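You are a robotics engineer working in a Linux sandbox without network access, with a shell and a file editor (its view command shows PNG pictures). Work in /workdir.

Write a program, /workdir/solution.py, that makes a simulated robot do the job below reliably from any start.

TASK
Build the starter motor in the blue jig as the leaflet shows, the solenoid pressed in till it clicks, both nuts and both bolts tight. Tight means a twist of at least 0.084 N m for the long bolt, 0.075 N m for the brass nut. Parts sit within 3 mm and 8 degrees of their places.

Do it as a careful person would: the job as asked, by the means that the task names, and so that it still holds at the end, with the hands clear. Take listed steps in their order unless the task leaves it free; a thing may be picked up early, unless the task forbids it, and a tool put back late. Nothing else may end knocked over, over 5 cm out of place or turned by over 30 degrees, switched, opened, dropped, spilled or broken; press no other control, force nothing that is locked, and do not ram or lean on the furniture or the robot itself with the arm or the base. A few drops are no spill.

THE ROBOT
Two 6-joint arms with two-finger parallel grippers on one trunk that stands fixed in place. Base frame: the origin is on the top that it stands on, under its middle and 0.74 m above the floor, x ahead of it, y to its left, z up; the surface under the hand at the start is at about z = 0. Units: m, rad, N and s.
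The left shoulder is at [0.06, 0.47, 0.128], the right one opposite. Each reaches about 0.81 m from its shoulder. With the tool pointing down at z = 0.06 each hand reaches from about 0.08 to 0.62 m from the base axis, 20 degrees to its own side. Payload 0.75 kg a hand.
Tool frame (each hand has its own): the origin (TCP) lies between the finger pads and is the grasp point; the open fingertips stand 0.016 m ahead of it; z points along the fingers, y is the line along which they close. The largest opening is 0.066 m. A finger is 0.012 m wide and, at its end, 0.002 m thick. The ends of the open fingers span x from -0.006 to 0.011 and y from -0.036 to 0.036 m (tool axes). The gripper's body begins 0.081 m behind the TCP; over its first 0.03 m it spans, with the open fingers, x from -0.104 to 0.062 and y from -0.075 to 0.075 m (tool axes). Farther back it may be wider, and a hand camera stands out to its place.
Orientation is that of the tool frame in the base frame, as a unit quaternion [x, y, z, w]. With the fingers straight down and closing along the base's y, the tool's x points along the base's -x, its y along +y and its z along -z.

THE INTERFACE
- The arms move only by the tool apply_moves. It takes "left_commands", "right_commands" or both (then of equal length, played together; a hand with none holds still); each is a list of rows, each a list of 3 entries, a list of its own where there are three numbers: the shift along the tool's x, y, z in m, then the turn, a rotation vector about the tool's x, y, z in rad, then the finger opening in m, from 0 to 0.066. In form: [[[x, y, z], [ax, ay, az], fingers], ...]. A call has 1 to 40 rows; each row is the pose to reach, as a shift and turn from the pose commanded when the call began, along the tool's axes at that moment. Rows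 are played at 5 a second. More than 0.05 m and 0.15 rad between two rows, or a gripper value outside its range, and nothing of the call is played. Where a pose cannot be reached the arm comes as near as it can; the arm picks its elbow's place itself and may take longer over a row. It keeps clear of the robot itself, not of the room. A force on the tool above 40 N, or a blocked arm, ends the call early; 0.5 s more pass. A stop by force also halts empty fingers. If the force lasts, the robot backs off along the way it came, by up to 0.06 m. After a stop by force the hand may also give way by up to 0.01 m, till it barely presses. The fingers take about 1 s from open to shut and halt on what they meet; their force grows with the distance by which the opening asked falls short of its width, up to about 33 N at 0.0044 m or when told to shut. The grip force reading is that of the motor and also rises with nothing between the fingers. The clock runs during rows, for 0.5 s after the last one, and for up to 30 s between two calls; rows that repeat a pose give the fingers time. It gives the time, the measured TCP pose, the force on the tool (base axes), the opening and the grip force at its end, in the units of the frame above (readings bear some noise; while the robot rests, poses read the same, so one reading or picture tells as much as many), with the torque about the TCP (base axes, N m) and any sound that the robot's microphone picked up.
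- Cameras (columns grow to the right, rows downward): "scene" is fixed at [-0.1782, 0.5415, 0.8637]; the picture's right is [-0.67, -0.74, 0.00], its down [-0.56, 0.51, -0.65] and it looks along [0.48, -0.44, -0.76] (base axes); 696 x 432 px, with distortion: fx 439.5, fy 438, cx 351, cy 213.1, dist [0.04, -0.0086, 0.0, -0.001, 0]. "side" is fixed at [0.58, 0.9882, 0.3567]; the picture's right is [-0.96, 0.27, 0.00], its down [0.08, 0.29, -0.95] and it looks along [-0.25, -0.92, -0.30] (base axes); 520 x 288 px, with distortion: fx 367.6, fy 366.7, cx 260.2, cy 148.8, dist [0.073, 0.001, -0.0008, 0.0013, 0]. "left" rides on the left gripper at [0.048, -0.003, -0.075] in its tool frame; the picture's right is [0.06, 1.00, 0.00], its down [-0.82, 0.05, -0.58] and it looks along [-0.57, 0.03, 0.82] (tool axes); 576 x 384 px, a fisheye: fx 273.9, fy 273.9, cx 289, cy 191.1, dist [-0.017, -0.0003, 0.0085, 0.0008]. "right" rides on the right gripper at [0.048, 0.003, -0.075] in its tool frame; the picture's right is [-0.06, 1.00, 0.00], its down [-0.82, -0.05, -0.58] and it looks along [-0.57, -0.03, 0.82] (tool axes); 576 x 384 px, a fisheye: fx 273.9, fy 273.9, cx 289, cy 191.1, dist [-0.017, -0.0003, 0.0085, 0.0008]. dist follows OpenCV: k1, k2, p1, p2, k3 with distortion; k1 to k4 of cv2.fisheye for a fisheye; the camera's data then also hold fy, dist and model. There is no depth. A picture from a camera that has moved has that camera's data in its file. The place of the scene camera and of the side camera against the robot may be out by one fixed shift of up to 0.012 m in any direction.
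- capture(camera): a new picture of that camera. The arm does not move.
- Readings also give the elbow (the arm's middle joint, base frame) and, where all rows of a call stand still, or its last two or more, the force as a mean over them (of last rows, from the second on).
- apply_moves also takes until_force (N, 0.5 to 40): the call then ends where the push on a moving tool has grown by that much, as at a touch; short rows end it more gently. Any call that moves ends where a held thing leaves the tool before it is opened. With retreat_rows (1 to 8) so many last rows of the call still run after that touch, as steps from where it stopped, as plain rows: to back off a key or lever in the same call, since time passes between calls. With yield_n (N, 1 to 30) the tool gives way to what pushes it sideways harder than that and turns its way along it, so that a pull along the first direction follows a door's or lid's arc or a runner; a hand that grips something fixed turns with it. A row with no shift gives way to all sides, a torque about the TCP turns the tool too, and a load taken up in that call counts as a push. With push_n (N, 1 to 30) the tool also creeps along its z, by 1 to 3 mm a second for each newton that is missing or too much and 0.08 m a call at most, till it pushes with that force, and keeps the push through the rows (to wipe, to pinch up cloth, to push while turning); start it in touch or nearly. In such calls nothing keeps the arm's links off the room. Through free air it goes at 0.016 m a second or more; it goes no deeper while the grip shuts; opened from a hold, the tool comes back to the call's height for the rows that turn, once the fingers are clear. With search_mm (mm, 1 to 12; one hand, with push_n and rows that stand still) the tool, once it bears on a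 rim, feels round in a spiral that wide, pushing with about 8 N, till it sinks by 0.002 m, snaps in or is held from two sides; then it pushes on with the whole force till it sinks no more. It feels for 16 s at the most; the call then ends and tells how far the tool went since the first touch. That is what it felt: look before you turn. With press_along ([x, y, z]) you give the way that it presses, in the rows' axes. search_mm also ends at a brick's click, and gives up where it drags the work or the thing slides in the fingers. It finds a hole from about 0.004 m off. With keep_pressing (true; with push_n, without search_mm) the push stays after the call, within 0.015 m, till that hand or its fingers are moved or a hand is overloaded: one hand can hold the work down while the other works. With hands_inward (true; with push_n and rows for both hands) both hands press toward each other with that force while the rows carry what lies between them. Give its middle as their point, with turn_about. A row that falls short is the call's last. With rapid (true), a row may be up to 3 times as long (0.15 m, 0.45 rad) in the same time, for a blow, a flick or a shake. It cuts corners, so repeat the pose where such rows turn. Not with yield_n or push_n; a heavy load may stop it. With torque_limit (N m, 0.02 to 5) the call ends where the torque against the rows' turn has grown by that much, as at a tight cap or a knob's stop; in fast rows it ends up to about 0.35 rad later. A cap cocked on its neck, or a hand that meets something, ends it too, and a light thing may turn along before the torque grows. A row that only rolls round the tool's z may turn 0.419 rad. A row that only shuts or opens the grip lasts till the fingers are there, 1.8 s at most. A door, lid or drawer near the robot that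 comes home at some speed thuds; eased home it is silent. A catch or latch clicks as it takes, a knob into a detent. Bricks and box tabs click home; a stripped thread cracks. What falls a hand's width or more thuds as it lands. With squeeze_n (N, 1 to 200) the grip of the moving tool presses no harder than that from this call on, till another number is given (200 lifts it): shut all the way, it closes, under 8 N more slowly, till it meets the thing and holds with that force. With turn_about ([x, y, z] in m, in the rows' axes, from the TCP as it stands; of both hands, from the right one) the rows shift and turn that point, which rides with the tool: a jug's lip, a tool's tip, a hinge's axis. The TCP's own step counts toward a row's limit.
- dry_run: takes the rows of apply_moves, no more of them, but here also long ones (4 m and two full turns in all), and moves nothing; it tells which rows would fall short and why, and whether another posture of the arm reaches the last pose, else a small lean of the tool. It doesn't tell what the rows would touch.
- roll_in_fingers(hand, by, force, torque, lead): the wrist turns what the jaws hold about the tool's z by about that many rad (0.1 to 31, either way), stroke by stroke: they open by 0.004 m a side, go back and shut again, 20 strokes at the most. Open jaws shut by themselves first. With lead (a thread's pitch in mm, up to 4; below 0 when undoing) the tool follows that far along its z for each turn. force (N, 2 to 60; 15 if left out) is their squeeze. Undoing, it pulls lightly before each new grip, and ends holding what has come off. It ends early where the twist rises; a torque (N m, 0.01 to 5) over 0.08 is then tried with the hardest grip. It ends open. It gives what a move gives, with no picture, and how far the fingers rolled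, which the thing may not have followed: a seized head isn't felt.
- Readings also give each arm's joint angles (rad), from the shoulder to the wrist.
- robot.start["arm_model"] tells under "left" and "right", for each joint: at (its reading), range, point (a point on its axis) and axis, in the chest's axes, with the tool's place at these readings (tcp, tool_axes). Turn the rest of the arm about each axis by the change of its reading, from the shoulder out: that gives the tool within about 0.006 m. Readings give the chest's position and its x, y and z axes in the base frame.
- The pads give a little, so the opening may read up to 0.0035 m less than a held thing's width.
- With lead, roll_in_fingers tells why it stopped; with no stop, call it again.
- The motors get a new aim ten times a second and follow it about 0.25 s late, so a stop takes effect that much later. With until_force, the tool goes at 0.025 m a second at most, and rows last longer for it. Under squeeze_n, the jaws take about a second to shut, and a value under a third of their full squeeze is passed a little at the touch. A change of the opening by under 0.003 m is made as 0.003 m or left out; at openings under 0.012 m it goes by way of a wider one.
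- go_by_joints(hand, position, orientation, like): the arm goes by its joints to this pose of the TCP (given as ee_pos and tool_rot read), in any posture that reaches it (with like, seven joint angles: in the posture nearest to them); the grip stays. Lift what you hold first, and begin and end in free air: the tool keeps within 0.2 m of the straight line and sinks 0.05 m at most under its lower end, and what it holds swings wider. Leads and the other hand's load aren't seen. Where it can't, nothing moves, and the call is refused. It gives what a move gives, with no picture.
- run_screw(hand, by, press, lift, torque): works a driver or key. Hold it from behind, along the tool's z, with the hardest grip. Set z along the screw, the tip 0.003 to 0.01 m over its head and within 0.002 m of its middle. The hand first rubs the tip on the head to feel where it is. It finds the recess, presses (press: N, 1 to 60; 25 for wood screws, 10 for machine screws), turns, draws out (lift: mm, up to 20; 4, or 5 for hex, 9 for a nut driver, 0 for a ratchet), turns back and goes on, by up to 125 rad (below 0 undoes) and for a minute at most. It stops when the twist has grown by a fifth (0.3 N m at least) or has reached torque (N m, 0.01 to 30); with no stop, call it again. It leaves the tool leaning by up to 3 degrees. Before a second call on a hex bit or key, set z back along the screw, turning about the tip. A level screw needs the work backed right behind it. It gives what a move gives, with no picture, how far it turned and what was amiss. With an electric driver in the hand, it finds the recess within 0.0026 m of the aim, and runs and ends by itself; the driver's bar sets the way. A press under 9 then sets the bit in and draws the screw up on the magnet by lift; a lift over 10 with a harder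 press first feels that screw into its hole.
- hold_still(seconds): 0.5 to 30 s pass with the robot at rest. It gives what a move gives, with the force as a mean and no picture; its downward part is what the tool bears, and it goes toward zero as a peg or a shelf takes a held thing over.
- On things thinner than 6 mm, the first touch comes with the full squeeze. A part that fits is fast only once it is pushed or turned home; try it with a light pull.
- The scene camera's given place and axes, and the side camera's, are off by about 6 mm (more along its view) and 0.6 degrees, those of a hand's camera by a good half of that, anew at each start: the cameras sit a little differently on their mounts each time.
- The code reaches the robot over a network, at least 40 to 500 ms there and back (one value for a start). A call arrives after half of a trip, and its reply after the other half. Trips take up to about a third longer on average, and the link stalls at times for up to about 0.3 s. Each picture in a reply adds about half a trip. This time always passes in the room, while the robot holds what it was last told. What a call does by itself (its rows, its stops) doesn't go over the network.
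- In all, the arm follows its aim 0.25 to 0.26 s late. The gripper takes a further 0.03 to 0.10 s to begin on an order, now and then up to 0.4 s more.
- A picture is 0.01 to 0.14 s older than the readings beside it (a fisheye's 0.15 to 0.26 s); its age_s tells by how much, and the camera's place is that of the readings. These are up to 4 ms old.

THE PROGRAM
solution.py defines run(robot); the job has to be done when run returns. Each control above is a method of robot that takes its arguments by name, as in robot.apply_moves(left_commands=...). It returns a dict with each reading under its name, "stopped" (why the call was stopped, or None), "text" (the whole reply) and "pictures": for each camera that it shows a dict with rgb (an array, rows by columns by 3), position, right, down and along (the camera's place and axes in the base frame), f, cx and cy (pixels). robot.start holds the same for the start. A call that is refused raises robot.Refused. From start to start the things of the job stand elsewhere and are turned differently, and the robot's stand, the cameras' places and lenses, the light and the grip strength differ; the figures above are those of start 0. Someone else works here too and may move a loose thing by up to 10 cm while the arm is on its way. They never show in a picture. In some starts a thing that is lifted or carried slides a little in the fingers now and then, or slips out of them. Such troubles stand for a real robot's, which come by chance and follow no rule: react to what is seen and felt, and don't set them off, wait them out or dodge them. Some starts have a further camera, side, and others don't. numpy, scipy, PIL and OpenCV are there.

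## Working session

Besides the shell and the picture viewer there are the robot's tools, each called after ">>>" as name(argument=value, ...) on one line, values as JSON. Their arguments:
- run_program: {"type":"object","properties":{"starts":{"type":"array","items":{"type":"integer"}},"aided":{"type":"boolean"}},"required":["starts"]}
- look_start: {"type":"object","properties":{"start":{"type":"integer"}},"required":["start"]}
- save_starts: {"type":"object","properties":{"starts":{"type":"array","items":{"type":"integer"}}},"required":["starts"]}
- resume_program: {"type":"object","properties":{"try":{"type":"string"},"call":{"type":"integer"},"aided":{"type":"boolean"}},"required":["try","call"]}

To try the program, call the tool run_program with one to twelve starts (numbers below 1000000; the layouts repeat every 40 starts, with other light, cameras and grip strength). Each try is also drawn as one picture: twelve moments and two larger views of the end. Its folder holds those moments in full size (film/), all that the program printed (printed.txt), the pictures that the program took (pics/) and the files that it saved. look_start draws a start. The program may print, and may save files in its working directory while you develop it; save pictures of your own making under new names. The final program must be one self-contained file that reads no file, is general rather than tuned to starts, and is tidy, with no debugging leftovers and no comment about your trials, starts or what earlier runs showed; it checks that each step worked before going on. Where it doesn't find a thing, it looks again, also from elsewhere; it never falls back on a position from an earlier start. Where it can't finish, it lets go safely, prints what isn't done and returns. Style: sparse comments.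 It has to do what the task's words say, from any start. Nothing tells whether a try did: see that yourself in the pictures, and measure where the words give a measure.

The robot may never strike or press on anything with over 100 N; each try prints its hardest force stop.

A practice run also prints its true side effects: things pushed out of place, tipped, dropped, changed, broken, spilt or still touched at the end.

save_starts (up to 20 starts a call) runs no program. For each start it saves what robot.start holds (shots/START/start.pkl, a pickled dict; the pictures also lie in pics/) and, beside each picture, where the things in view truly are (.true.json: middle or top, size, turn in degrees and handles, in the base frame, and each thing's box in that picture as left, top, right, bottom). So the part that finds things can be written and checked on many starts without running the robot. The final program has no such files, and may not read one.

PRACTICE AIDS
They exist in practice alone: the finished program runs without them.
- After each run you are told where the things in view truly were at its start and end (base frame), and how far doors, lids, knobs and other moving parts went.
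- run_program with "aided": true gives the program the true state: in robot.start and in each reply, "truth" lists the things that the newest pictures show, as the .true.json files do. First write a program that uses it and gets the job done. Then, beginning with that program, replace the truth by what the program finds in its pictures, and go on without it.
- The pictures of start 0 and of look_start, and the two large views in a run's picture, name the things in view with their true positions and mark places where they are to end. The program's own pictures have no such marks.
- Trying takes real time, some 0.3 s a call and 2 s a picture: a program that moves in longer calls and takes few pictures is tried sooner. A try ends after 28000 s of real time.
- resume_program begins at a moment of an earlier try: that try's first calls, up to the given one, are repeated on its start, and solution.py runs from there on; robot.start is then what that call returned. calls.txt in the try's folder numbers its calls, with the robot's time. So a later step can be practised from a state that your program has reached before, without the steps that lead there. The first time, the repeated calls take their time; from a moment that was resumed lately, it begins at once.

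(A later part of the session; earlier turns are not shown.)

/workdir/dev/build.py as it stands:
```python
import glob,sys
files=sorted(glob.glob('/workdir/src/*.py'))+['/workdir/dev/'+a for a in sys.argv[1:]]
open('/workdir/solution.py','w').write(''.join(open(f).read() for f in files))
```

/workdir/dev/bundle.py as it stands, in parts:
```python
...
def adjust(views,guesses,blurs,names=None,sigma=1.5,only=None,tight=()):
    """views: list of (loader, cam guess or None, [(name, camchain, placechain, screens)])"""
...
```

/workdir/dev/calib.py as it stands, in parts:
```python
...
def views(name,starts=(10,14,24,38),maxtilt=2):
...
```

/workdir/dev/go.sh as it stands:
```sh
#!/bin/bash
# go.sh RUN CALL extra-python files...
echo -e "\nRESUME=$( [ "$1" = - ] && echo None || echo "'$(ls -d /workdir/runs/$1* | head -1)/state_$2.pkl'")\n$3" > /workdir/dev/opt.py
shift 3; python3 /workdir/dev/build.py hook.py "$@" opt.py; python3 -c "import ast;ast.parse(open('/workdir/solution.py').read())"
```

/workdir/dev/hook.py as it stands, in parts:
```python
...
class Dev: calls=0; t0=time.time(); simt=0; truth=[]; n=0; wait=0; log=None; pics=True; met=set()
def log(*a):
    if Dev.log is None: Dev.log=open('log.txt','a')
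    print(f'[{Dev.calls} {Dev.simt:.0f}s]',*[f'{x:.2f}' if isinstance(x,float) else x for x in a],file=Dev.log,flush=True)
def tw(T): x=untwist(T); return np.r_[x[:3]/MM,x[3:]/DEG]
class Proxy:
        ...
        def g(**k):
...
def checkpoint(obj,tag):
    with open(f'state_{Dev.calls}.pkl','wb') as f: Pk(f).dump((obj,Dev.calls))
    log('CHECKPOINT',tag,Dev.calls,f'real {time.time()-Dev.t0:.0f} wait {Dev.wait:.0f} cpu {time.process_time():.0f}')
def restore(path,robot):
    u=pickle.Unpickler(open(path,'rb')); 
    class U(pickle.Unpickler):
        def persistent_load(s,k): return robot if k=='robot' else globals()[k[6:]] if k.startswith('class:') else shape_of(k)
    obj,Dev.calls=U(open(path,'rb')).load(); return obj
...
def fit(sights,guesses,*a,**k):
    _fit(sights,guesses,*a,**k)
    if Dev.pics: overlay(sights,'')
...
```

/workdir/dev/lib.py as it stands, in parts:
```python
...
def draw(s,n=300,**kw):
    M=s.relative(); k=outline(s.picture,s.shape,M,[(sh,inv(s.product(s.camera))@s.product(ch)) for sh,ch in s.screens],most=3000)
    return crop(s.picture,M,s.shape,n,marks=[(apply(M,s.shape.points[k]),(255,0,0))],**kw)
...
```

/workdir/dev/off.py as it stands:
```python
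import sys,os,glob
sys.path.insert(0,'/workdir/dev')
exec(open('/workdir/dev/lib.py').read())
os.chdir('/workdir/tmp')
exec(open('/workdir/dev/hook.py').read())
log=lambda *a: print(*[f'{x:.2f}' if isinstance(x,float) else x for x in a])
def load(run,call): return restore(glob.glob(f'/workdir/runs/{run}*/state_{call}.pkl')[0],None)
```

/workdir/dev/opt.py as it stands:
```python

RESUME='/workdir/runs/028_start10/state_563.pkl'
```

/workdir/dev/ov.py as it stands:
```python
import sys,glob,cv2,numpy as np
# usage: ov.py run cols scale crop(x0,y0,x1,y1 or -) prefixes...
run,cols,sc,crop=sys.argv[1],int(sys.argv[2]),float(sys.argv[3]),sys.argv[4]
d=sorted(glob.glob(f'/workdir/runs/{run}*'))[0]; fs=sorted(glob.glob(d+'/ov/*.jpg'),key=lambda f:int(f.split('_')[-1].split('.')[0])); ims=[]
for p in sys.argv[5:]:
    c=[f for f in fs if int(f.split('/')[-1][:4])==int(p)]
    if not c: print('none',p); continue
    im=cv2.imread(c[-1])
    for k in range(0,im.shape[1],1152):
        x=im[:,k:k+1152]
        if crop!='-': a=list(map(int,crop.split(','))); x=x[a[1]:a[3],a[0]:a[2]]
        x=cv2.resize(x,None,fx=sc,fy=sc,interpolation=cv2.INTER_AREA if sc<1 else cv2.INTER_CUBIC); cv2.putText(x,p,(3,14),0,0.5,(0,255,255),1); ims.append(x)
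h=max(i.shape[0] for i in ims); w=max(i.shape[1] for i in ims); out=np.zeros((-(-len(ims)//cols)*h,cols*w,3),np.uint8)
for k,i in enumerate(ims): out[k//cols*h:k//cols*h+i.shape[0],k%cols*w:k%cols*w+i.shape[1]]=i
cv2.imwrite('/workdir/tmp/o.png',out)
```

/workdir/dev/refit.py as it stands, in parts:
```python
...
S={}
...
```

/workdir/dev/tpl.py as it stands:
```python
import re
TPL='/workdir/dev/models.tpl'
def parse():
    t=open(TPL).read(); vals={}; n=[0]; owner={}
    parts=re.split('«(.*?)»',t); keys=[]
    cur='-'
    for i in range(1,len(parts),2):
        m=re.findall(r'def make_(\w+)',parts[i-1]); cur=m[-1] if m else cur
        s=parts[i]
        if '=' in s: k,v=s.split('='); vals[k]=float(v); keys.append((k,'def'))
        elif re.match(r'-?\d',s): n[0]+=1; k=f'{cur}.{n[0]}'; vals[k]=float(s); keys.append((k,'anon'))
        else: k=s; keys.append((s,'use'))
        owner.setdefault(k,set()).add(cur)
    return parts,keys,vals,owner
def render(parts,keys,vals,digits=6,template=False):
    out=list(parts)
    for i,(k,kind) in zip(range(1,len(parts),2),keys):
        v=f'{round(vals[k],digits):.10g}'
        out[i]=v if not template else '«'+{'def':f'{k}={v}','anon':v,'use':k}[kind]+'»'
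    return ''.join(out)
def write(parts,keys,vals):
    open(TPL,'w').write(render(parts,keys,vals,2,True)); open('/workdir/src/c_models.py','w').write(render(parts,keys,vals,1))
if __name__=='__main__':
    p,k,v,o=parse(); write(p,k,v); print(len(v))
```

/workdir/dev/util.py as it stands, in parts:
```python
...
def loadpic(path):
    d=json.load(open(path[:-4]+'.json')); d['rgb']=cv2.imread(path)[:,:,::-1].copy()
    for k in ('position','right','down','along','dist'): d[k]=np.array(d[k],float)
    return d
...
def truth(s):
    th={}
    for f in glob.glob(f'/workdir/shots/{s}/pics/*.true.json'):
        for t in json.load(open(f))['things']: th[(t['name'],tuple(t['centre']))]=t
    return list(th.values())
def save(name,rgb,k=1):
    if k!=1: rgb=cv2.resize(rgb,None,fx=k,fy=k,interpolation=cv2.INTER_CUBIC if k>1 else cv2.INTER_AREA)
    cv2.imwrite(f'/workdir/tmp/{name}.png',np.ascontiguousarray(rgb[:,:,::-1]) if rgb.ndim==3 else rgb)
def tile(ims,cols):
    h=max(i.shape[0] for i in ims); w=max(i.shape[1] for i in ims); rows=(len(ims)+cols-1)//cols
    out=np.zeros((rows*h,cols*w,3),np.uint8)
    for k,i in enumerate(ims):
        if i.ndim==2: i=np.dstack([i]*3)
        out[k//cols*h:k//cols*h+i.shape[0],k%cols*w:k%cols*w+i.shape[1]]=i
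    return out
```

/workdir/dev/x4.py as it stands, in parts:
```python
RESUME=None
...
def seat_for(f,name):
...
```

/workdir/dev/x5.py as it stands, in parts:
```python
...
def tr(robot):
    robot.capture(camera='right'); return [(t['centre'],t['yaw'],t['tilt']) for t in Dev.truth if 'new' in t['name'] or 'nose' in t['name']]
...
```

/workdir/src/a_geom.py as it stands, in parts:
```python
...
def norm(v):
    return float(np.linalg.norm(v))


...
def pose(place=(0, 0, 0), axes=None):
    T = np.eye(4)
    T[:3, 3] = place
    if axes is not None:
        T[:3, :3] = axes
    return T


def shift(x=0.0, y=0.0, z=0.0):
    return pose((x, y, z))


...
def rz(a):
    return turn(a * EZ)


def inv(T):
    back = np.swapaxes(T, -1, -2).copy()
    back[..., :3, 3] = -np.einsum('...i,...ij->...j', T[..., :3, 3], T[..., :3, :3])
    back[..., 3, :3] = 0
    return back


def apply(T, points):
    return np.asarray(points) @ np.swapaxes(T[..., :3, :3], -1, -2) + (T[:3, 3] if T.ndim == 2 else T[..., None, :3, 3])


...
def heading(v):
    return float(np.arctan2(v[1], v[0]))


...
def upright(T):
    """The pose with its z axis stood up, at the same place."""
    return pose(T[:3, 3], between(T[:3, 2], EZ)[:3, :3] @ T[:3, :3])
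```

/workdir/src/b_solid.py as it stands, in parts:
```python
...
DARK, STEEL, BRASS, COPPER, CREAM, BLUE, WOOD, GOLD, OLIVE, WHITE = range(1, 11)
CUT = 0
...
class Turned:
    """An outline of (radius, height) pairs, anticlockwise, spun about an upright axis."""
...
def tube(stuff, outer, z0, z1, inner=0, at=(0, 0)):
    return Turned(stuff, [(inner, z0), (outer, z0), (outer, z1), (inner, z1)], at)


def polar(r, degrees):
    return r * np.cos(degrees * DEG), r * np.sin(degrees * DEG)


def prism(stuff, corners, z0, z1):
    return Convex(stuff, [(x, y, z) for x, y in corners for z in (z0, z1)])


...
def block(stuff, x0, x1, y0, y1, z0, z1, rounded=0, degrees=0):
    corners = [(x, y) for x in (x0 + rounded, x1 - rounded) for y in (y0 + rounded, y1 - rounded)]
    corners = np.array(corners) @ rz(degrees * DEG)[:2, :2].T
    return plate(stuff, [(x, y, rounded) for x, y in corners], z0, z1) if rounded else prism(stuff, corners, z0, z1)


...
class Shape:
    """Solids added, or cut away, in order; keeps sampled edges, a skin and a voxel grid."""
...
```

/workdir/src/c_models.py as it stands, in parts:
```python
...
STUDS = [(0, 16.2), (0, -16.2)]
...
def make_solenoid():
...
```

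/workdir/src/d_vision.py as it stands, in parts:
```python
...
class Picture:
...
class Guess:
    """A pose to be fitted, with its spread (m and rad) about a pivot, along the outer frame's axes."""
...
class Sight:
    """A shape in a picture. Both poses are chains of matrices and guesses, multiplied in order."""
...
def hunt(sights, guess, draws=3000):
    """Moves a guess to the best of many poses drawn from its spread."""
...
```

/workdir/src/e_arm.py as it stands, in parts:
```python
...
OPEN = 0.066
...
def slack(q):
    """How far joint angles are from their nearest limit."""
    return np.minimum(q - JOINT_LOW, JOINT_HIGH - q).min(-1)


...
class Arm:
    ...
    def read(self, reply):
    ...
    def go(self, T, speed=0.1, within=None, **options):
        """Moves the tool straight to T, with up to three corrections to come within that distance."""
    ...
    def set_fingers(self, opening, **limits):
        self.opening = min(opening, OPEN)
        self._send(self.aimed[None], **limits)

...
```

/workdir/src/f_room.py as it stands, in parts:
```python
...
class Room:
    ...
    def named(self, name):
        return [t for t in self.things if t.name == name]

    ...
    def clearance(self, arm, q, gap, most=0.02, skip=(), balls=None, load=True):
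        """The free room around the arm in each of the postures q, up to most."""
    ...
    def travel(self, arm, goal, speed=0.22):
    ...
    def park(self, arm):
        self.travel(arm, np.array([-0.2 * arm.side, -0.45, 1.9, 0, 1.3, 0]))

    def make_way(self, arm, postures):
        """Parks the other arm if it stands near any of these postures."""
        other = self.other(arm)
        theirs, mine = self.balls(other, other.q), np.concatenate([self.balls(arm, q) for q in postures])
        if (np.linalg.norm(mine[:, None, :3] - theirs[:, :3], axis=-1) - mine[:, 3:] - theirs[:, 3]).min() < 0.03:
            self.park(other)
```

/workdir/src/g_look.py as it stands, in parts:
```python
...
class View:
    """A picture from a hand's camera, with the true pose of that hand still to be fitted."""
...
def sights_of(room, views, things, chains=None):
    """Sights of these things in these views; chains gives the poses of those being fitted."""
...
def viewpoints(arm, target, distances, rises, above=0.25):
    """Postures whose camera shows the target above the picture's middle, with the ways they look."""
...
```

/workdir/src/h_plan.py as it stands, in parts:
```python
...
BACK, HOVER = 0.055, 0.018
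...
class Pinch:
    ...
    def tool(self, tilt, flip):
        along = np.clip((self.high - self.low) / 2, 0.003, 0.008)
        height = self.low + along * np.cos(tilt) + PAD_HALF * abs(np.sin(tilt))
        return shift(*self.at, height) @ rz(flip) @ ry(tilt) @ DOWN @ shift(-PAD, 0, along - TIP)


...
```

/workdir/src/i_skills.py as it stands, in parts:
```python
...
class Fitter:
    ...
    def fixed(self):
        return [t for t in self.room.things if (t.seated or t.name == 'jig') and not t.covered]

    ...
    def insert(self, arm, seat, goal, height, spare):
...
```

```bash
cd /workdir; cat runs/032_start10/log.txt | cut -c1-230
```

```text
[563 0s] [321.6 -87.1 103.7   0.    0.  -90.1] [321.8 -23.3  42.9  -0.2   0.1 -90.1]
[568 712s] [([0.323, -0.044, 0.079], -90.0, 0), ([0.325, -0.091, 0.165], -93.0, 6)]
[570 712s] held solenoid [ 1.7  0.9  0.3  1.2 -3.1 -3. ] 0.48/0.66 0.53/0.59 tool [ 0.   0.1 -0.3 -0.1  0.1  0.2]
[570 712s]   gate [ 0.9 -0.3  5.5] [ 1.1 -3.1 -2.9]
[576 716s] held solenoid [ 0.1 -0.1  0.1 -0.  -0.1 -0.1] 0.48/0.77 0.59/0.61 tool [-0.  -0.3  0.1 -0.1 -0.1  0. ]
[576 716s]   gate [ 0.  -0.6  1.2] [ 0.  -0.1 -0.1]
[579 719s] [ 0.2 -0.7  8.1 -0.  -0.2 -0. ] [([0.323, -0.044, 0.079], -90.0, 0), ([0.325, -0.092, 0.159], -90.0, 3)]
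[581 719s] held solenoid [ 0.   0.2  0.   0.1 -0.  -0. ] 0.48/0.78 0.55/0.62 tool [-0.1  0.   0.3 -0.  -0.   0.1]
[581 719s]   gate [ 0.1 -0.6 -0.2] [ 0.1 -0.2 -0.1]
[584 721s] [-0.4  0.3  7.9  0.2  0.2  0.3] [([0.323, -0.044, 0.079], -90.0, 0), ([0.326, -0.092, 0.16], -89.0, 3)]
[586 721s] held solenoid [-0.7  0.2 -0.2  0.2  0.5 -0.1] 0.47/0.74 0.54/0.62 tool [ 0.2 -0.1 -0.6 -0.   0.  -0. ]
[586 721s]   gate [-0.9  0.4  0.3] [0.4 0.8 0.1]
[588 723s] [-0.4  0.   8.3  0.2  0.1  0.1] [([0.323, -0.044, 0.079], -90.0, 0), ([0.326, -0.092, 0.16], -89.0, 3)]
[590 724s] 5 [-1.1  0.   6.7 -0.2  0.2 -0.1] [-0.5 -0.9  0.5] [([0.323, -0.044, 0.079], -90.0, 0), ([0.326, -0.092, 0.158], -89.0, 3)]
[592 725s] 3 [-1.  -0.1  6.5 -0.2  0.2 -0.1] [-0.9 -2.4  5.7] [([0.323, -0.044, 0.079], -90.0, 0), ([0.326, -0.092, 0.158], -89.0, 3)]
[594 727s] 1 [-2.4 -0.2  6.5 -0.1  0.7 -0.2] [ 0.4 -2.1  9.5] [([0.323, -0.044, 0.079], -90.0, 0), ([0.325, -0.091, 0.158], -90.0, 4)]
[596 728s] -1 [-2.4 -0.3  6.4 -0.   0.8 -0.2] [-0.3 -1.   8.7] [([0.323, -0.044, 0.079], -90.0, 0), ([0.325, -0.091, 0.158], -90.0, 4)]
[598 730s] -3 [-2.6 -0.5  6.2  0.   1.1 -0.3] [-4.1 -5.4  7.6] [([0.323, -0.044, 0.079], -90.0, 0), ([0.325, -0.091, 0.158], -90.0, 4)]
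[600 732s] yaw 2 [-1.9 -1.1  5.9  0.1  0.9  1.8] [-7.8 -5.7  0.9] [([0.323, -0.044, 0.079], -90.0, 0), ([0.325, -0.091, 0.157], -88.0, 4)]
[602 734s] yaw 4 [-1.7 -1.4  5.6 -0.   0.7  4.1] [-9.5 -6.9  1.9] [([0.323, -0.044, 0.079], -90.0, 0), ([0.324, -0.091, 0.157], -85.0, 4)]
[604 735s] yaw 6 [-2.  -2.   3.5 -0.1  0.6  5.8] [-8.5 -6.  -2.5] [([0.323, -0.044, 0.079], -90.0, 0), ([0.324, -0.091, 0.155], -84.0, 5)]
[606 737s] yaw 3 [-2.4 -1.9  3.5 -0.2  0.6  3. ] [3.8 2.2 0.2] [([0.323, -0.044, 0.079], -90.0, 0), ([0.324, -0.09, 0.155], -87.0, 5)]
[608 738s] yaw 0 [-2.3 -1.8  3.5 -0.   0.7  0.3] [2.4 2.5 0.7] [([0.323, -0.044, 0.079], -90.0, 0), ([0.324, -0.09, 0.155], -89.0, 5)]
[610 740s] yaw -2 [-2.3 -1.7  3.5  0.1  0.6 -1.9] [4.7 3.9 0.2] [([0.323, -0.044, 0.079], -90.0, 0), ([0.324, -0.09, 0.155], -91.0, 5)]
[612 741s] yaw -4 [-2.1 -1.6  3.5  0.2  0.5 -3.9] [ 3.3  6.  -1. ] [([0.323, -0.044, 0.079], -90.0, 0), ([0.324, -0.091, 0.155], -93.0, 4)]
[614 743s] yaw -6 [-2.2 -1.3  3.4  0.2  0.5 -5.6] [ 3.5  4.9 -0.5] [([0.323, -0.044, 0.079], -90.0, 0), ([0.324, -0.091, 0.155], -95.0, 4)]
[616 744s] yaw -3 [-2.  -1.5  3.4 -0.3  0.6 -3.3] [-7.1 -6.2 -3.1] [([0.323, -0.044, 0.079], -90.0, 0), ([0.325, -0.091, 0.155], -93.0, 4)]
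[618 746s] yaw 0 [-1.9 -1.8  3.4 -0.1  0.5 -0.2] [-7.6 -6.5 -2.9] [([0.323, -0.044, 0.079], -90.0, 0), ([0.324, -0.091, 0.155], -90.0, 4)]
[620 746s] held solenoid [ 0.9  0.3 -0.1  0.5 -1.4 -0.4] 0.47/0.76 0.49/0.61 tool [-0.   0.2  0.3  0.1 -0.  -0.1]
[620 746s] [-1.1 -1.3  3.1  0.4 -0.9 -0.4]
[620 746s] CHECKPOINT x 620 real 118 wait 114 cpu 3
```

```bash
cd /workdir; python3 dev/ov.py 032 2 0.8 - 586; python3 - <<'E'
import sys; sys.path.insert(0,'dev')
from util import *
for s in (14,10,0,3): print([ (t['centre'],t['size'],t['yaw'],t['tilt']) for t in truth(s) if 'new' in t['name']])
E
```

```text
[([0.358, -0.388, 0.049], [0.053, 0.053, 0.097], -80.0, 0)]
[([0.398, -0.414, 0.026], [0.053, 0.053, 0.097], 106.0, 91)]
[([0.307, -0.248, 0.026], [0.053, 0.053, 0.097], 43.0, 91)]
[([0.364, -0.392, 0.026], [0.053, 0.053, 0.097], -91.0, 91)]
```

View /workdir/tmp/o.png

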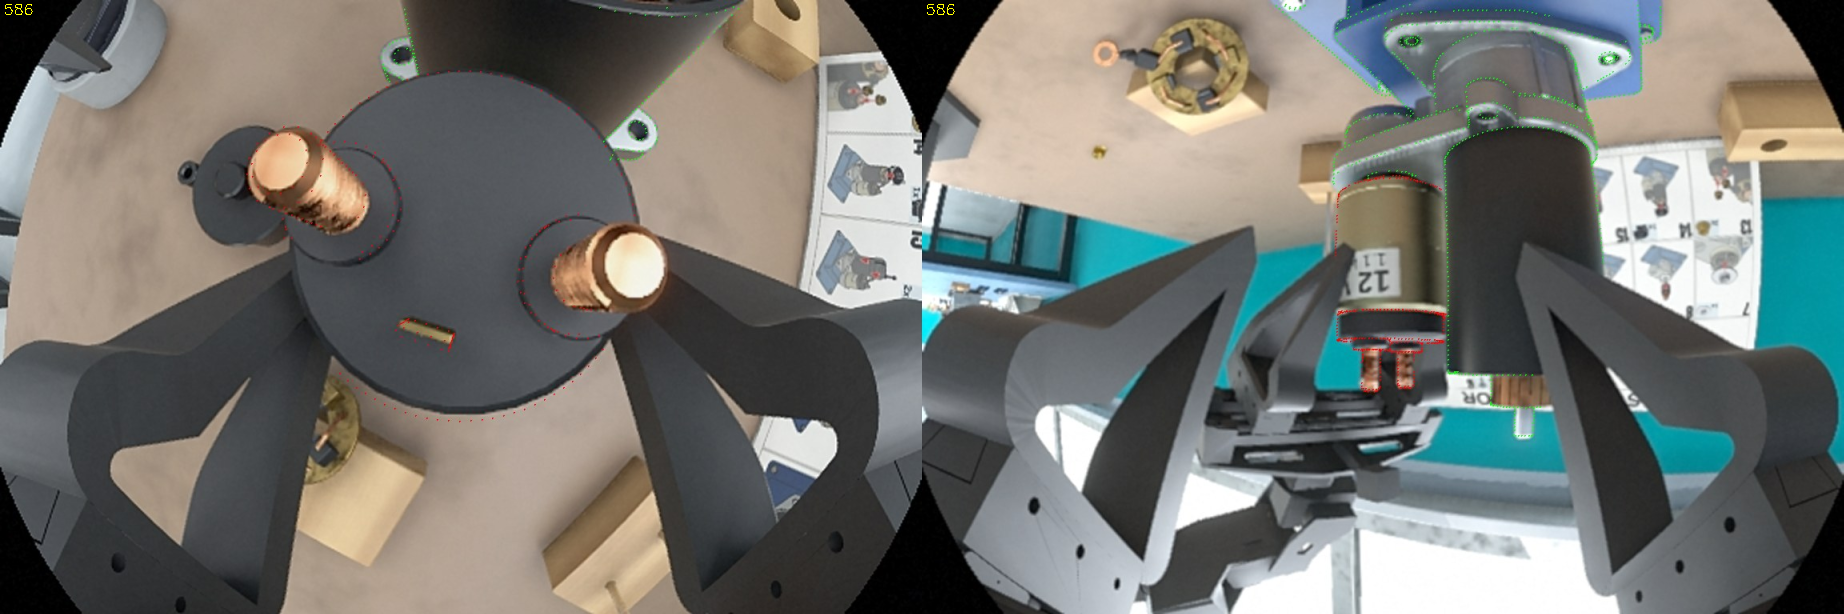

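```bash
cd /workdir; cat dev/refit.py dev/bundle.py tmp/t.py; ls runs/032_start10/pics | head -20; ls runs/028_start10/pics runs/027_start10/pics | tr '\n' ' '
```

```text
exec(open('/workdir/dev/off.py').read())
S={}
exec(open('/workdir/dev/bundle.py').read().replace('from wcam import *',''))
def camera_of(arm,d,s):
    st=start(s); rd=pose(st[arm.name+'_ee_pos'],Rotation.from_quat(st[arm.name+'_tool_rot']).as_matrix())
    T=Picture(d).given@inv(inv(rd)@Picture(st['pictures'][arm.name]).given)
    return arm.frames(joints_for(inv(arm.shoulder)@T))[-1]@arm.mount
from wcam import *
import tpl
from scipy.spatial import cKDTree
G=globals()
class Raw:
    def __init__(s,solids,step=2.0,cell=1.0,paint=None):
        s.P,s.T=(np.concatenate(x) for x in list(zip(*(e for o in solids for e in o.edges(step))))[:2])
def build(parts,keys,vals,names,raw=False):
    ns=dict(G)
    if raw: ns['Shape']=Raw
    exec(tpl.render(parts,keys,vals),ns); return {n:ns['make_'+n]() for n in names}
def derivs(parts,keys,vals,owner,names,free):
    S=build(parts,keys,vals,names); D={n:({},) for n in names}; D={n:{} for n in names}
    for k in free:
        own=names if '-' in owner[k] else [n for n in names if n in owner[k]]
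        v=dict(vals); v[k]+=0.004
        for n,r in build(parts,keys,v,own,True).items():
            sh=S[n]; P=sh.points.astype(float)/MM; tree=cKDTree(np.c_[r.P,np.abs(r.T)*0.2])
            dist,j=tree.query(np.c_[P,np.abs(sh.tangents)*0.2],k=2); j=np.where((dist[:,1]<0.03)&(dist[:,0]<0.0005),j[:,1],j[:,0])
            d=(r.P[j]-P)/0.004; d[np.linalg.norm(d,axis=1)>4]=0; d[np.abs(d)<0.02]=0
            if d.any(): D[n][k]=d.astype('f4')
    return S,{n:(list(d),np.stack(list(d.values()),-1)) for n,d in D.items() if d}
def adjust(views,guesses,blurs,names=None,sigma=1.5,only=None,tight=()):
    """views: list of (loader, cam guess or None, [(name, camchain, placechain, screens)])"""
    parts,keys,vals,owner=tpl.parse(); v0=dict(vals)
    names=names or sorted({x[0] for v in views for x in v[2]}|{y[0] for v in views for x in v[2] for y in x[3]})
    free=[k for k in vals if ('-' in owner[k] and only is None) or owner[k]&set(only or names) or k in (only or ())]
    for blur in blurs:
        t0=time.time(); S_,D=derivs(parts,keys,vals,owner,names,free); S.update(S_)
        pi={k:i for i,k in enumerate(free)}; np_=len(free); slot={id(g):np_+6*i+np.arange(6) for i,g in enumerate(guesses)}; n=np_+6*len(guesses)
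        data=[]; ms={}
        for load,cam,items in views:
            pic=load(); rows=[]
            for name,cc,pc,scr in items:
                si=Sight(pic,cc,S[name],pc,[(S[a],b) for a,b in scr]); si.choose(); si.k=si.k[:250]
                if len(si.k)<10: continue
                m=si.match(); ms.setdefault(name,[]).append(m)
                if m<0.25 and blur<1.1: continue
                si.search(int(2.5*blur+2)); cols=[];Js=[]; Jc=np.zeros((len(si.k),6))
                if name in D:
                    ks,d=D[name]; cols.append([pi[k] for k in ks]); Js.append(np.einsum('na,nak->nk',si.J[:,:3],d[si.k])*MM)
                for g,lev in si.levers():
                    if g is cam: Jc=si.J@lev
                    elif id(g) in slot: cols.append(slot[id(g)]); Js.append(si.J@lev)
                if not cols: cols=[[0]]; Js=[np.zeros((len(si.k),1))]
                dist=norm(apply(si.relative(),si.shape.middle)); si.picture=None; si.J=None; si.offsets=si.offsets.astype('f4'); si.strength=si.strength.astype('f4')
                rows.append((si,np.concatenate(cols),np.hstack(Js).astype('f4'),Jc.astype('f4'),min(1,0.18/dist)**2))
            data.append((cam,rows))
        x=np.zeros(n); xc=np.zeros((len(data),6))
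        for it in range(5):
            H=np.zeros((n,n)); b=np.zeros(n); keep=[]
            sg=np.array([0.1 if k in tight else sigma for k in free])
            H[range(np_),range(np_)]=30/sg**2; b[:np_]=-30*(np.array([vals[k]-v0[k] for k in free])+x[:np_])/sg**2
            for g in guesses:
                i=slot[id(g)]; H[np.ix_(i,i)]+=g.weight*3; b[i]-=3*g.weight@(g.moved()+x[i])
            for vi,(cam,rows) in enumerate(data):
                Hc=cam.weight.copy() if cam else np.eye(6); bc=-cam.weight@(cam.moved()+xc[vi]) if cam else np.zeros(6); B=np.zeros((6,n))
                for si,cols,J,Jc,tr in rows:
                    gap,w=si.pull(J@x[cols]+Jc@xc[vi],blur); w=w*tr*min(0.5,60/len(w))/(0.15+0.3*blur*blur)
                    Jw=J.T*w; np.add.at(H,np.ix_(cols,cols),Jw@J); np.add.at(b,cols,Jw@gap); Hc+=(Jc.T*w)@Jc; bc+=Jc.T@(w*gap); np.add.at(B.T,cols,Jw@Jc)
                u=np.flatnonzero(B.any(0)); B=B[:,u]; Hi=np.linalg.inv(Hc); H[np.ix_(u,u)]-=B.T@Hi@B; b[u]-=B.T@Hi@bc; keep.append((u,B,Hi,bc))
            dx=np.linalg.solve(H,b)*1.3; x+=dx
            for vi,(u,B,Hi,bc) in enumerate(keep): xc[vi]+=Hi@(bc*1.3-B@dx[u])
        for k in free: vals[k]+=x[pi[k]]
        for g in guesses: g.T=g.T@twist(x[slot[id(g)]])
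        for vi,(cam,_) in enumerate(data):
            if cam: cam.T=cam.T@twist(xc[vi])
        print(blur,f'{time.time()-t0:.0f}s',' '.join(f'{k[:4]} {np.median(v):.2f}' for k,v in ms.items()),flush=True)
    tpl.write(parts,keys,vals); S.update(build(parts,keys,vals,names))
    print(' '.join(f'{k}:{v0[k]:.1f}>{vals[k]:.1f}' for k in free if abs(vals[k]-v0[k])>0.6))
exec(open('/workdir/dev/refit.py').read())
f=load('027',505); room=f.room; arm=room.arms[1]; arm.base=arm.fitted
fs=sorted(glob.glob('/workdir/runs/027*/pics/*_right.png'))[-10:]; names=['solenoid']*3+['brushes']*3+['nut']*4
G_={n:Guess(room.named(n)[0].T,0.004,0.1) for n in set(names)}
G_['nut']=Guess(shift(*G_['nut'].T[:2,3])@rz(34*DEG),(0.004,0.004,0.001),(0.01,0.01,0.1))
if G_['solenoid'].T[2,0]<0: G_['solenoid']=Guess(G_['solenoid'].T@rz(np.pi),0.004,0.1)
views=[]
for p,n in zip(fs,names):
    d=loadpic(p); cam=Guess(camera_of(arm,d,10),0.0015,0.005); views.append((lambda d=d:Picture(d),cam,[(n,[cam],[G_[n]],[])]))
adjust(views,list(G_.values()),(4,3,2,1.5,1,1,0.7,0.7),names=list(G_))
ims=[]
for l,cam,((n,cc,pc,_),) in views: ims.append(draw(Sight(l(),cc,S[n],pc),400))
save('o',tile(ims,4)); print({n:tw(g.T) for n,g in G_.items()})
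pickle.dump({n:g.T for n,g in G_.items()},open('/workdir/tmp/poses.pkl','wb'))
623_left.json
623_left.png
628_right.json
628_right.png
629_right.json
629_right.png
630_left.json
630_left.png
635_right.json
635_right.png
636_left.json
636_left.png
639_right.json
639_right.png
640_right.json
640_right.png
641_left.json
641_left.png
644_right.json
644_right.png
runs/027_start10/pics: 535_left.json 535_left.png 538_right.json 538_right.png 540_right.json 540_right.png 542_right.json 542_right.png 545_right.json 545_right.png 547_right.json 547_right.png 550_right.json 550_right.png 553_right.json 553_right.png 555_right.json 555_right.png 557_right.json 557_right.png 559_right.json 559_right.png  runs/028_start10/pics: 561_right.json 561_right.png 564_right.json 564_right.png 569_right.json 569_right.png 583_right.json 583_right.png 592_right.json 592_right.png 593_left.json 593_left.png 598_right.json 598_right.png 599_left.json 599_left.png 604_right.json 604_right.png 605_left.json 605_left.png 613_right.json 613_right.png 614_left.json 614_left.png 619_right.json 619_right.png 620_left.json 620_left.png 
```

```bash
cd /workdir; cat > dev/x6.py <<'E'

def run(robot):
    robot=Proxy(robot)
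    try:
        f=restore(RESUME,robot); room=f.room; arm=room.arms[1]; seat=seat_for(f,'solenoid'); goal=seat.T; th=arm.held
        arm.load=0; arm.go(arm.tool,0.03,free=False); arm.set_fingers(0.058); log('open',tr(robot))
        arm.set_fingers(0.066); log('open',tr(robot)); th.T=shift(z=0.003)@goal; arm.held=None
        back=arm.tool; arm.go(arm.tool@shift(z=-BACK),0.08); log('open',tr(robot))
        room.park(room.arms[0])
        for a in room.arms:
            a.base=a.fitted; done=[]
            q,fr=viewpoints(a,apply(th.T,(0,0,0.06)),(0.1,0.13,0.16),(5,20,35,50,65,85),0.2); k=(room.clearance(a,q,OPEN,0.02)>0.012)&(slack(q)>0.08); q,fr=q[k],fr[k]
            for i in range(9 if a is arm else 5):
                j=(np.linalg.norm(fr[:,None,:3,2]-np.array(done),axis=-1).min(1) if done else fr[:,2,2]*-1)-3*np.linalg.norm(fr[:,:3,3]-apply(th.T,(0,0,0.06)),axis=1); j=j.argmax(); done.append(fr[j,:3,2])
                room.make_way(a,[q[j]]); room.travel(a,q[j]); v=View(a); ss=sights_of(room,[v],f.fixed()); hunt(ss,v.tool); fit(ss,[v.tool])
                pickle.dump((a.name,v.tool.T@a.mount,a.gap,a.mount),open(f'cam_{Dev.calls}.pkl','wb'))
            room.park(a)
        checkpoint(f,'x')
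    except Exception: traceback.print_exc(file=sys.stdout)
E
dev/go.sh 032 620 "" x4.py x5.py x6.py
```

```text
(no output)
```

>>> resume_program(try="032_start10", call=620, aided=true)

```text
start 10: the program ran to its end; ended at 855 s after 40 calls; force stops 0; side effects: none; picture: runs/033_start10/film.png
truly, at the start (base frame, m): nose casting middle [0.315, 0.212, 0.035], turned -102.0 degrees; pinion clutch middle [0.567, 0.224, 0.038], turned -176.0 degrees; ring gear middle [0.583, 0.362, 0.013], turned -61.0 degrees; planet carrier middle [0.252, 0.357, 0.038], turned 127.0 degrees; planet gear middle [0.239, 0.086, 0.006], turned -24.0 degrees; planet gear middle [0.184, 0.111, 0.006], turned 162.0 degrees; planet gear middle [0.206, 0.251, 0.006], turned 96.0 degrees; bearing plate middle [0.442, 0.015, 0.005], turned 166.0 degrees; armature middle [0.472, 0.42, 0.06], turned -100.0 degrees; magnet barrel middle [0.583, -0.402, 0.045], turned 69.0 degrees; solenoid plunger middle [0.224, -0.331, 0.022], turned -32.0 degrees; brush plate middle [0.252, -0.21, 0.016], turned -154.0 degrees; brush cover middle [0.19, -0.082, 0.02], turned -88.0 degrees; new solenoid middle [0.398, -0.414, 0.026], turned 106.0 degrees; long bolt middle [0.478, -0.195, 0.071], turned -111.0 degrees; long bolt middle [0.463, -0.236, 0.071], turned -111.0 degrees
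truly, at the end (base frame, m): nose casting middle [0.323, -0.044, 0.079], turned -90.0 degrees; armature middle [0.325, -0.03, 0.167], turned -72.0 degrees; magnet barrel middle [0.325, -0.029, 0.155], turned 128.0 degrees; brush plate middle [0.252, -0.21, 0.016], turned -154.0 degrees; brush cover middle [0.19, -0.082, 0.02], turned -88.0 degrees; new solenoid middle [0.325, -0.093, 0.154], turned -89.0 degrees; long bolt middle [0.478, -0.195, 0.071], turned -111.0 degrees; long bolt middle [0.463, -0.236, 0.071], turned -111.0 degrees; brass nut middle [0.294, -0.411, 0.005], turned 99.0 degrees; brass nut middle [0.324, 0.073, 0.005], turned 23.0 degrees; square block middle [0.296, -0.234, 0.012], turned -101.0 degrees; shaft block middle [0.48, 0.24, 0.021], turned -90.0 degrees; bolt block middle [0.471, -0.216, 0.021], turned -111.0 degrees
```

```bash
cd /workdir; cat runs/033_start10/log.txt | cut -c1-230; cat runs/033_start10/printed.txt; ls runs/033_start10/pics runs/033_start10| tr '\n' ' '
```

```text
[623 749s] open [([0.323, -0.044, 0.079], -90.0, 0), ([0.325, -0.093, 0.154], -89.0, 0)]
[625 750s] open [([0.323, -0.044, 0.079], -90.0, 0), ([0.325, -0.093, 0.154], -89.0, 0)]
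[627 752s] open [([0.323, -0.044, 0.079], -90.0, 0), ([0.325, -0.093, 0.154], -89.0, 0)]
[660 855s] CHECKPOINT x 660 real 175 wait 64 cpu 11
runs/033_start10: calls.txt cam_631.pkl cam_633.pkl cam_635.pkl cam_638.pkl cam_640.pkl cam_643.pkl cam_645.pkl cam_647.pkl cam_649.pkl cam_651.pkl cam_653.pkl cam_655.pkl cam_657.pkl cam_659.pkl film film.png log.txt met.txt ov pics printed.txt solution.py state_660.pkl  runs/033_start10/pics: 682_left.json 682_left.png 685_right.json 685_right.png 687_right.json 687_right.png 689_right.json 689_right.png 693_left.json 693_left.png 695_left.json 695_left.png 697_left.json 697_left.png 701_left.json 701_left.png 703_left.json 703_left.png 706_right.json 706_right.png 708_right.json 708_right.png 710_right.json 710_right.png 712_right.json 712_right.png 715_right.json 715_right.png 717_right.json 717_right.png 719_right.json 719_right.png 721_right.json 721_right.png 723_right.json 723_right.png 
```

```bash
cd /workdir; cat > tmp/t.py <<'E'
exec(open('/workdir/dev/refit.py').read())
f=load('033',660); room=f.room
fs=sorted(glob.glob('/workdir/runs/033*/pics/*.png')); fs=[p for p in fs if 'right' in p or 'left' in p][-14:]
cs=sorted(glob.glob('/workdir/runs/033*/cam_*.pkl'))
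N=upright(room.named('nose')[0].T); N=pose(N[:3,3],rz(heading(N[:3,0]))[:3,:3])
G_={'solenoid':Guess(N@shift(0.0638,0,0.0624),(0.001,0.001,0.002),(0.002,0.002,0.03)),'nose':Guess(N,(0.001,0.001,0.0001),(0.002,0.002,0.01)),'barrel':Guess(N@shift(z=0.0676),0.001,0.002),'armature':Guess(N@shift(z=0.0636),0.001,0.003)}
jig=room.named('jig')[0].T; views=[]
for p,c in zip(fs,cs):
    name,T,gap,mount=pickle.load(open(c,'rb')); assert name in p
    d=loadpic(p); cam=Guess(T,0.0015,0.005)
    def ld(d=d,gap=gap,mount=mount):
        class A: pass
        a=A(); a.picture=lambda:Picture(d); a.q=0; a.gap=gap; a.tool=np.eye(4); a.mount=mount
        return View(a).picture
    ch={n:[g] for n,g in G_.items()}|{'jig':[jig]}
    views.append((ld,cam,[(n,[cam],ch[n],[(m,ch[m]) for m in ch if m!=n]) for n in ch]))
adjust(views,list(G_.values()),(2.5,2,1.5,1,1,0.7,0.7),names=list(ch),only=['solenoid','nose'])
ims=[]
for l,cam,((n,cc,pc,scr),*_) in views: ims.append(draw(Sight(l(),cc,S[n],pc,[(S[a],b) for a,b in scr]),380))
save('o',tile(ims,5)); print({n:tw(inv(G_['nose'].T)@g.T) for n,g in G_.items()})
E
cp dev/models.tpl tmp/models.bak; python3 tmp/t.py; grep -A6 "def make_solenoid" src/c_models.py
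```

```text
2.5 2s sole 0.28 nose 0.66 barr 0.60 arma 0.34 jig 0.70
2 2s sole 0.44 nose 0.62 barr 0.66 arma 0.60 jig 0.67
1.5 2s sole 0.47 nose 0.65 barr 0.67 arma 0.63 jig 0.69
1 2s sole 0.52 nose 0.69 barr 0.68 arma 0.62 jig 0.70
1 2s sole 0.53 nose 0.73 barr 0.69 arma 0.61 jig 0.71
0.7 2s sole 0.52 nose 0.72 barr 0.68 arma 0.61 jig 0.71
0.7 2s sole 0.55 nose 0.72 barr 0.68 arma 0.61 jig 0.72
o1:63.7>64.7 o2:75.3>74.0 solenoid.84:96.4>97.5
{'solenoid': array([64. ,  0.3, 62.3,  0. ,  0.3,  0.2]), 'nose': array([0., 0., 0., 0., 0., 0.]), 'barrel': array([-0.8, -0.1, 67.2, -0. ,  0.1, -0.2]), 'armature': array([ 0.1,  0.5, 63.6,  0. ,  0.2, -0.2])}
def make_solenoid():
    return Shape([
        tube(STEEL, 14.4, 0, 6.8, 11.5), tube(GOLD, 26.4, 6.8, 64.7), tube(DARK, 24.5, 64.7, 74),
        *[tube(DARK, 7.3, 74, 79.3, at=at) for at in STUDS],
        *[Turned(COPPER, [(0, 79.3), (3.4, 79.3), (3.4, 97.5), (2.8, 97.6), (0, 97.6)], at) for at in STUDS],
        block(BRASS, 12.3, 12.3 + 1, -3, 3, 74, 84.6), tube(CUT, 2.3, 6.8, 11, at=(21.1, 0))], 1.5, 0.7,
        paint=prism(WHITE, [polar(r, a) for r in (24, 40) for a in (-135, -45)], 42.5, 61.5))
```

View /workdir/tmp/o.png

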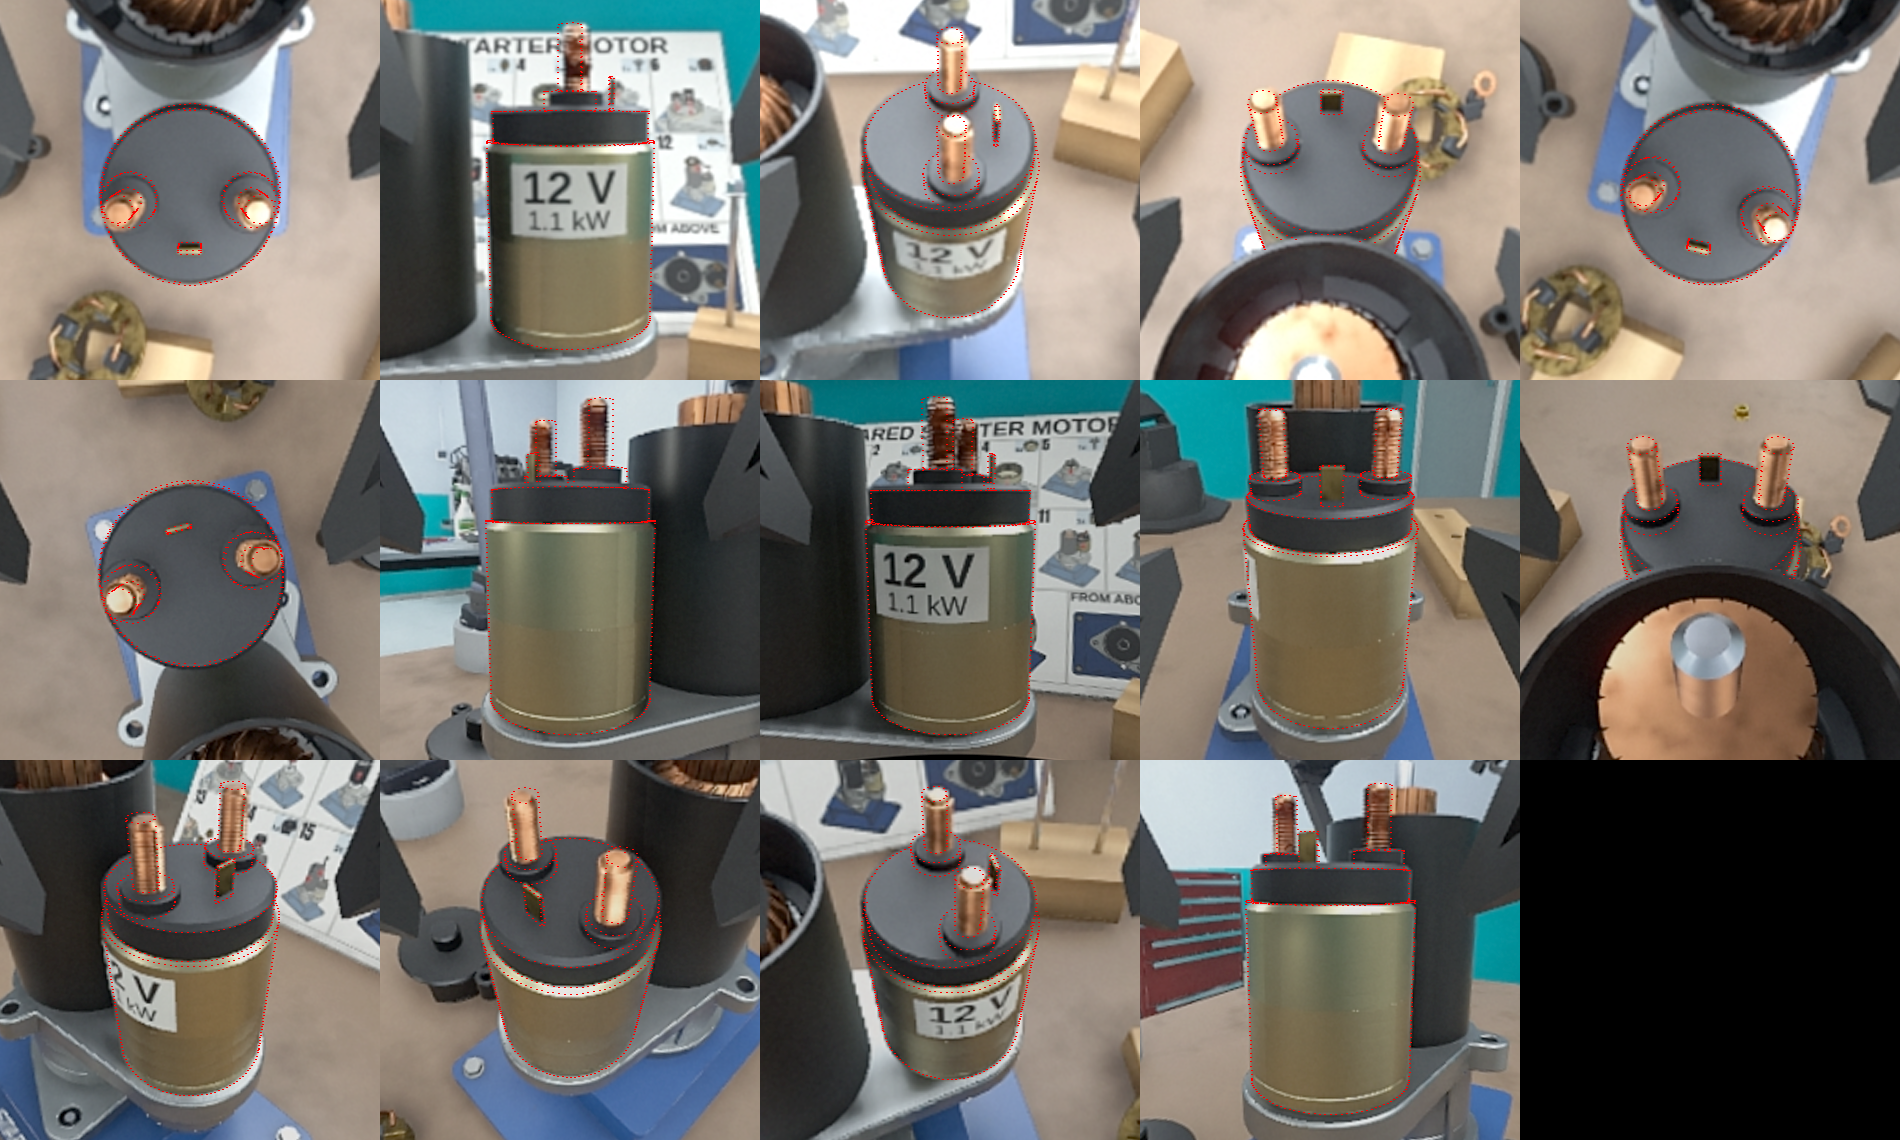

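```bash
cd /workdir; python3 - <<'E'
import re
t=open('dev/models.tpl').read()
a=t.index('def make_solenoid'); b=t.index('def make_brushes')
t=t[:a]+'''def make_solenoid():
    return Shape([
        tube(STEEL, «14.4», 0, «o0=6.8», «11.5»),
        Turned(GOLD, [(0, «o0»), («o6=26.4» - 1, «o0»), («o6», «o0» + 1), («o6», «63.0»), («o7=24.8», «o1=64.8»), (0, «o1»)]),
        Turned(DARK, [(0, «o1»), («o7», «o1»), («o7», «73.8»), («23.8», «o2=74.8»), (0, «o2»)]),
        *[tube(DARK, «7.4», «o2», «o3=79.3», at=at) for at in STUDS],
        *[Turned(COPPER, [(0, «o3»), («o4=3.85», «o3»), («o4», «96»), («2.7», «o5=97.3»), (0, «o5»)], at) for at in STUDS],
        block(BRASS, «sp=12.3», «sp» + 1, -«sw=3.1», «sw», «o2», «84.6»), tube(CUT, 2.3, «o0», 11, at=(21.1, 0))], 1.5, 0.7,
        paint=prism(WHITE, [polar(r, a) for r in (24, 40) for a in (-135, -45)], 41, 61.5))


'''+t[b:]
open('dev/models.tpl','w').write(t)
E
python3 dev/tpl.py; sed -i 's/(2.5,2,1.5,1,1,0.7,0.7),names/(2.5,1.5,1,1,0.7,0.7,0.7),sigma=0.6,names/; s/save(.o.,tile(ims,5))/save("o",tile([ims[i] for i in (0,1,2,8,9,11)],3))/; s/),380))/),560,half=0.04,centre=(0,0,0.07)))/' tmp/t.py; python3 tmp/t.py; grep -A9 "def make_solenoid" src/c_models.py
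```

```text
213
2.5 2s sole 0.34 nose 0.62 barr 0.60 arma 0.34 jig 0.70
1.5 2s sole 0.47 nose 0.66 barr 0.66 arma 0.60 jig 0.67
1 2s sole 0.54 nose 0.71 barr 0.68 arma 0.61 jig 0.70
1 2s sole 0.58 nose 0.72 barr 0.69 arma 0.61 jig 0.71
0.7 2s sole 0.55 nose 0.73 barr 0.71 arma 0.61 jig 0.71
0.7 2s sole 0.53 nose 0.72 barr 0.71 arma 0.61 jig 0.71
0.7 2s sole 0.54 nose 0.72 barr 0.71 arma 0.61 jig 0.71

{'solenoid': array([64. ,  0.2, 61.9, -0. ,  0.1,  0.1]), 'nose': array([0., 0., 0., 0., 0., 0.]), 'barrel': array([-0.8, -0.1, 67.2, -0. ,  0.2, -0.2]), 'armature': array([ 0.2,  0.5, 63.5,  0. ,  0.2, -0.2])}
def make_solenoid():
    return Shape([
        tube(STEEL, 14.4, 0, 6.5, 11.5),
        Turned(GOLD, [(0, 6.5), (26.4 - 1, 6.5), (26.4, 6.5 + 1), (26.4, 62.8), (24.8, 64.8), (0, 64.8)]),
        Turned(DARK, [(0, 64.8), (24.8, 64.8), (24.8, 74.2), (23.8, 74.5), (0, 74.5)]),
        *[tube(DARK, 7.4, 74.5, 79.5, at=at) for at in STUDS],
        *[Turned(COPPER, [(0, 79.5), (3.9, 79.5), (3.9, 96), (2.8, 97.5), (0, 97.5)], at) for at in STUDS],
        block(BRASS, 12.6, 12.6 + 1, -3, 3, 74.5, 84.6), tube(CUT, 2.3, 6.5, 11, at=(21.1, 0))], 1.5, 0.7,
        paint=prism(WHITE, [polar(r, a) for r in (24, 40) for a in (-135, -45)], 41, 61.5))
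```

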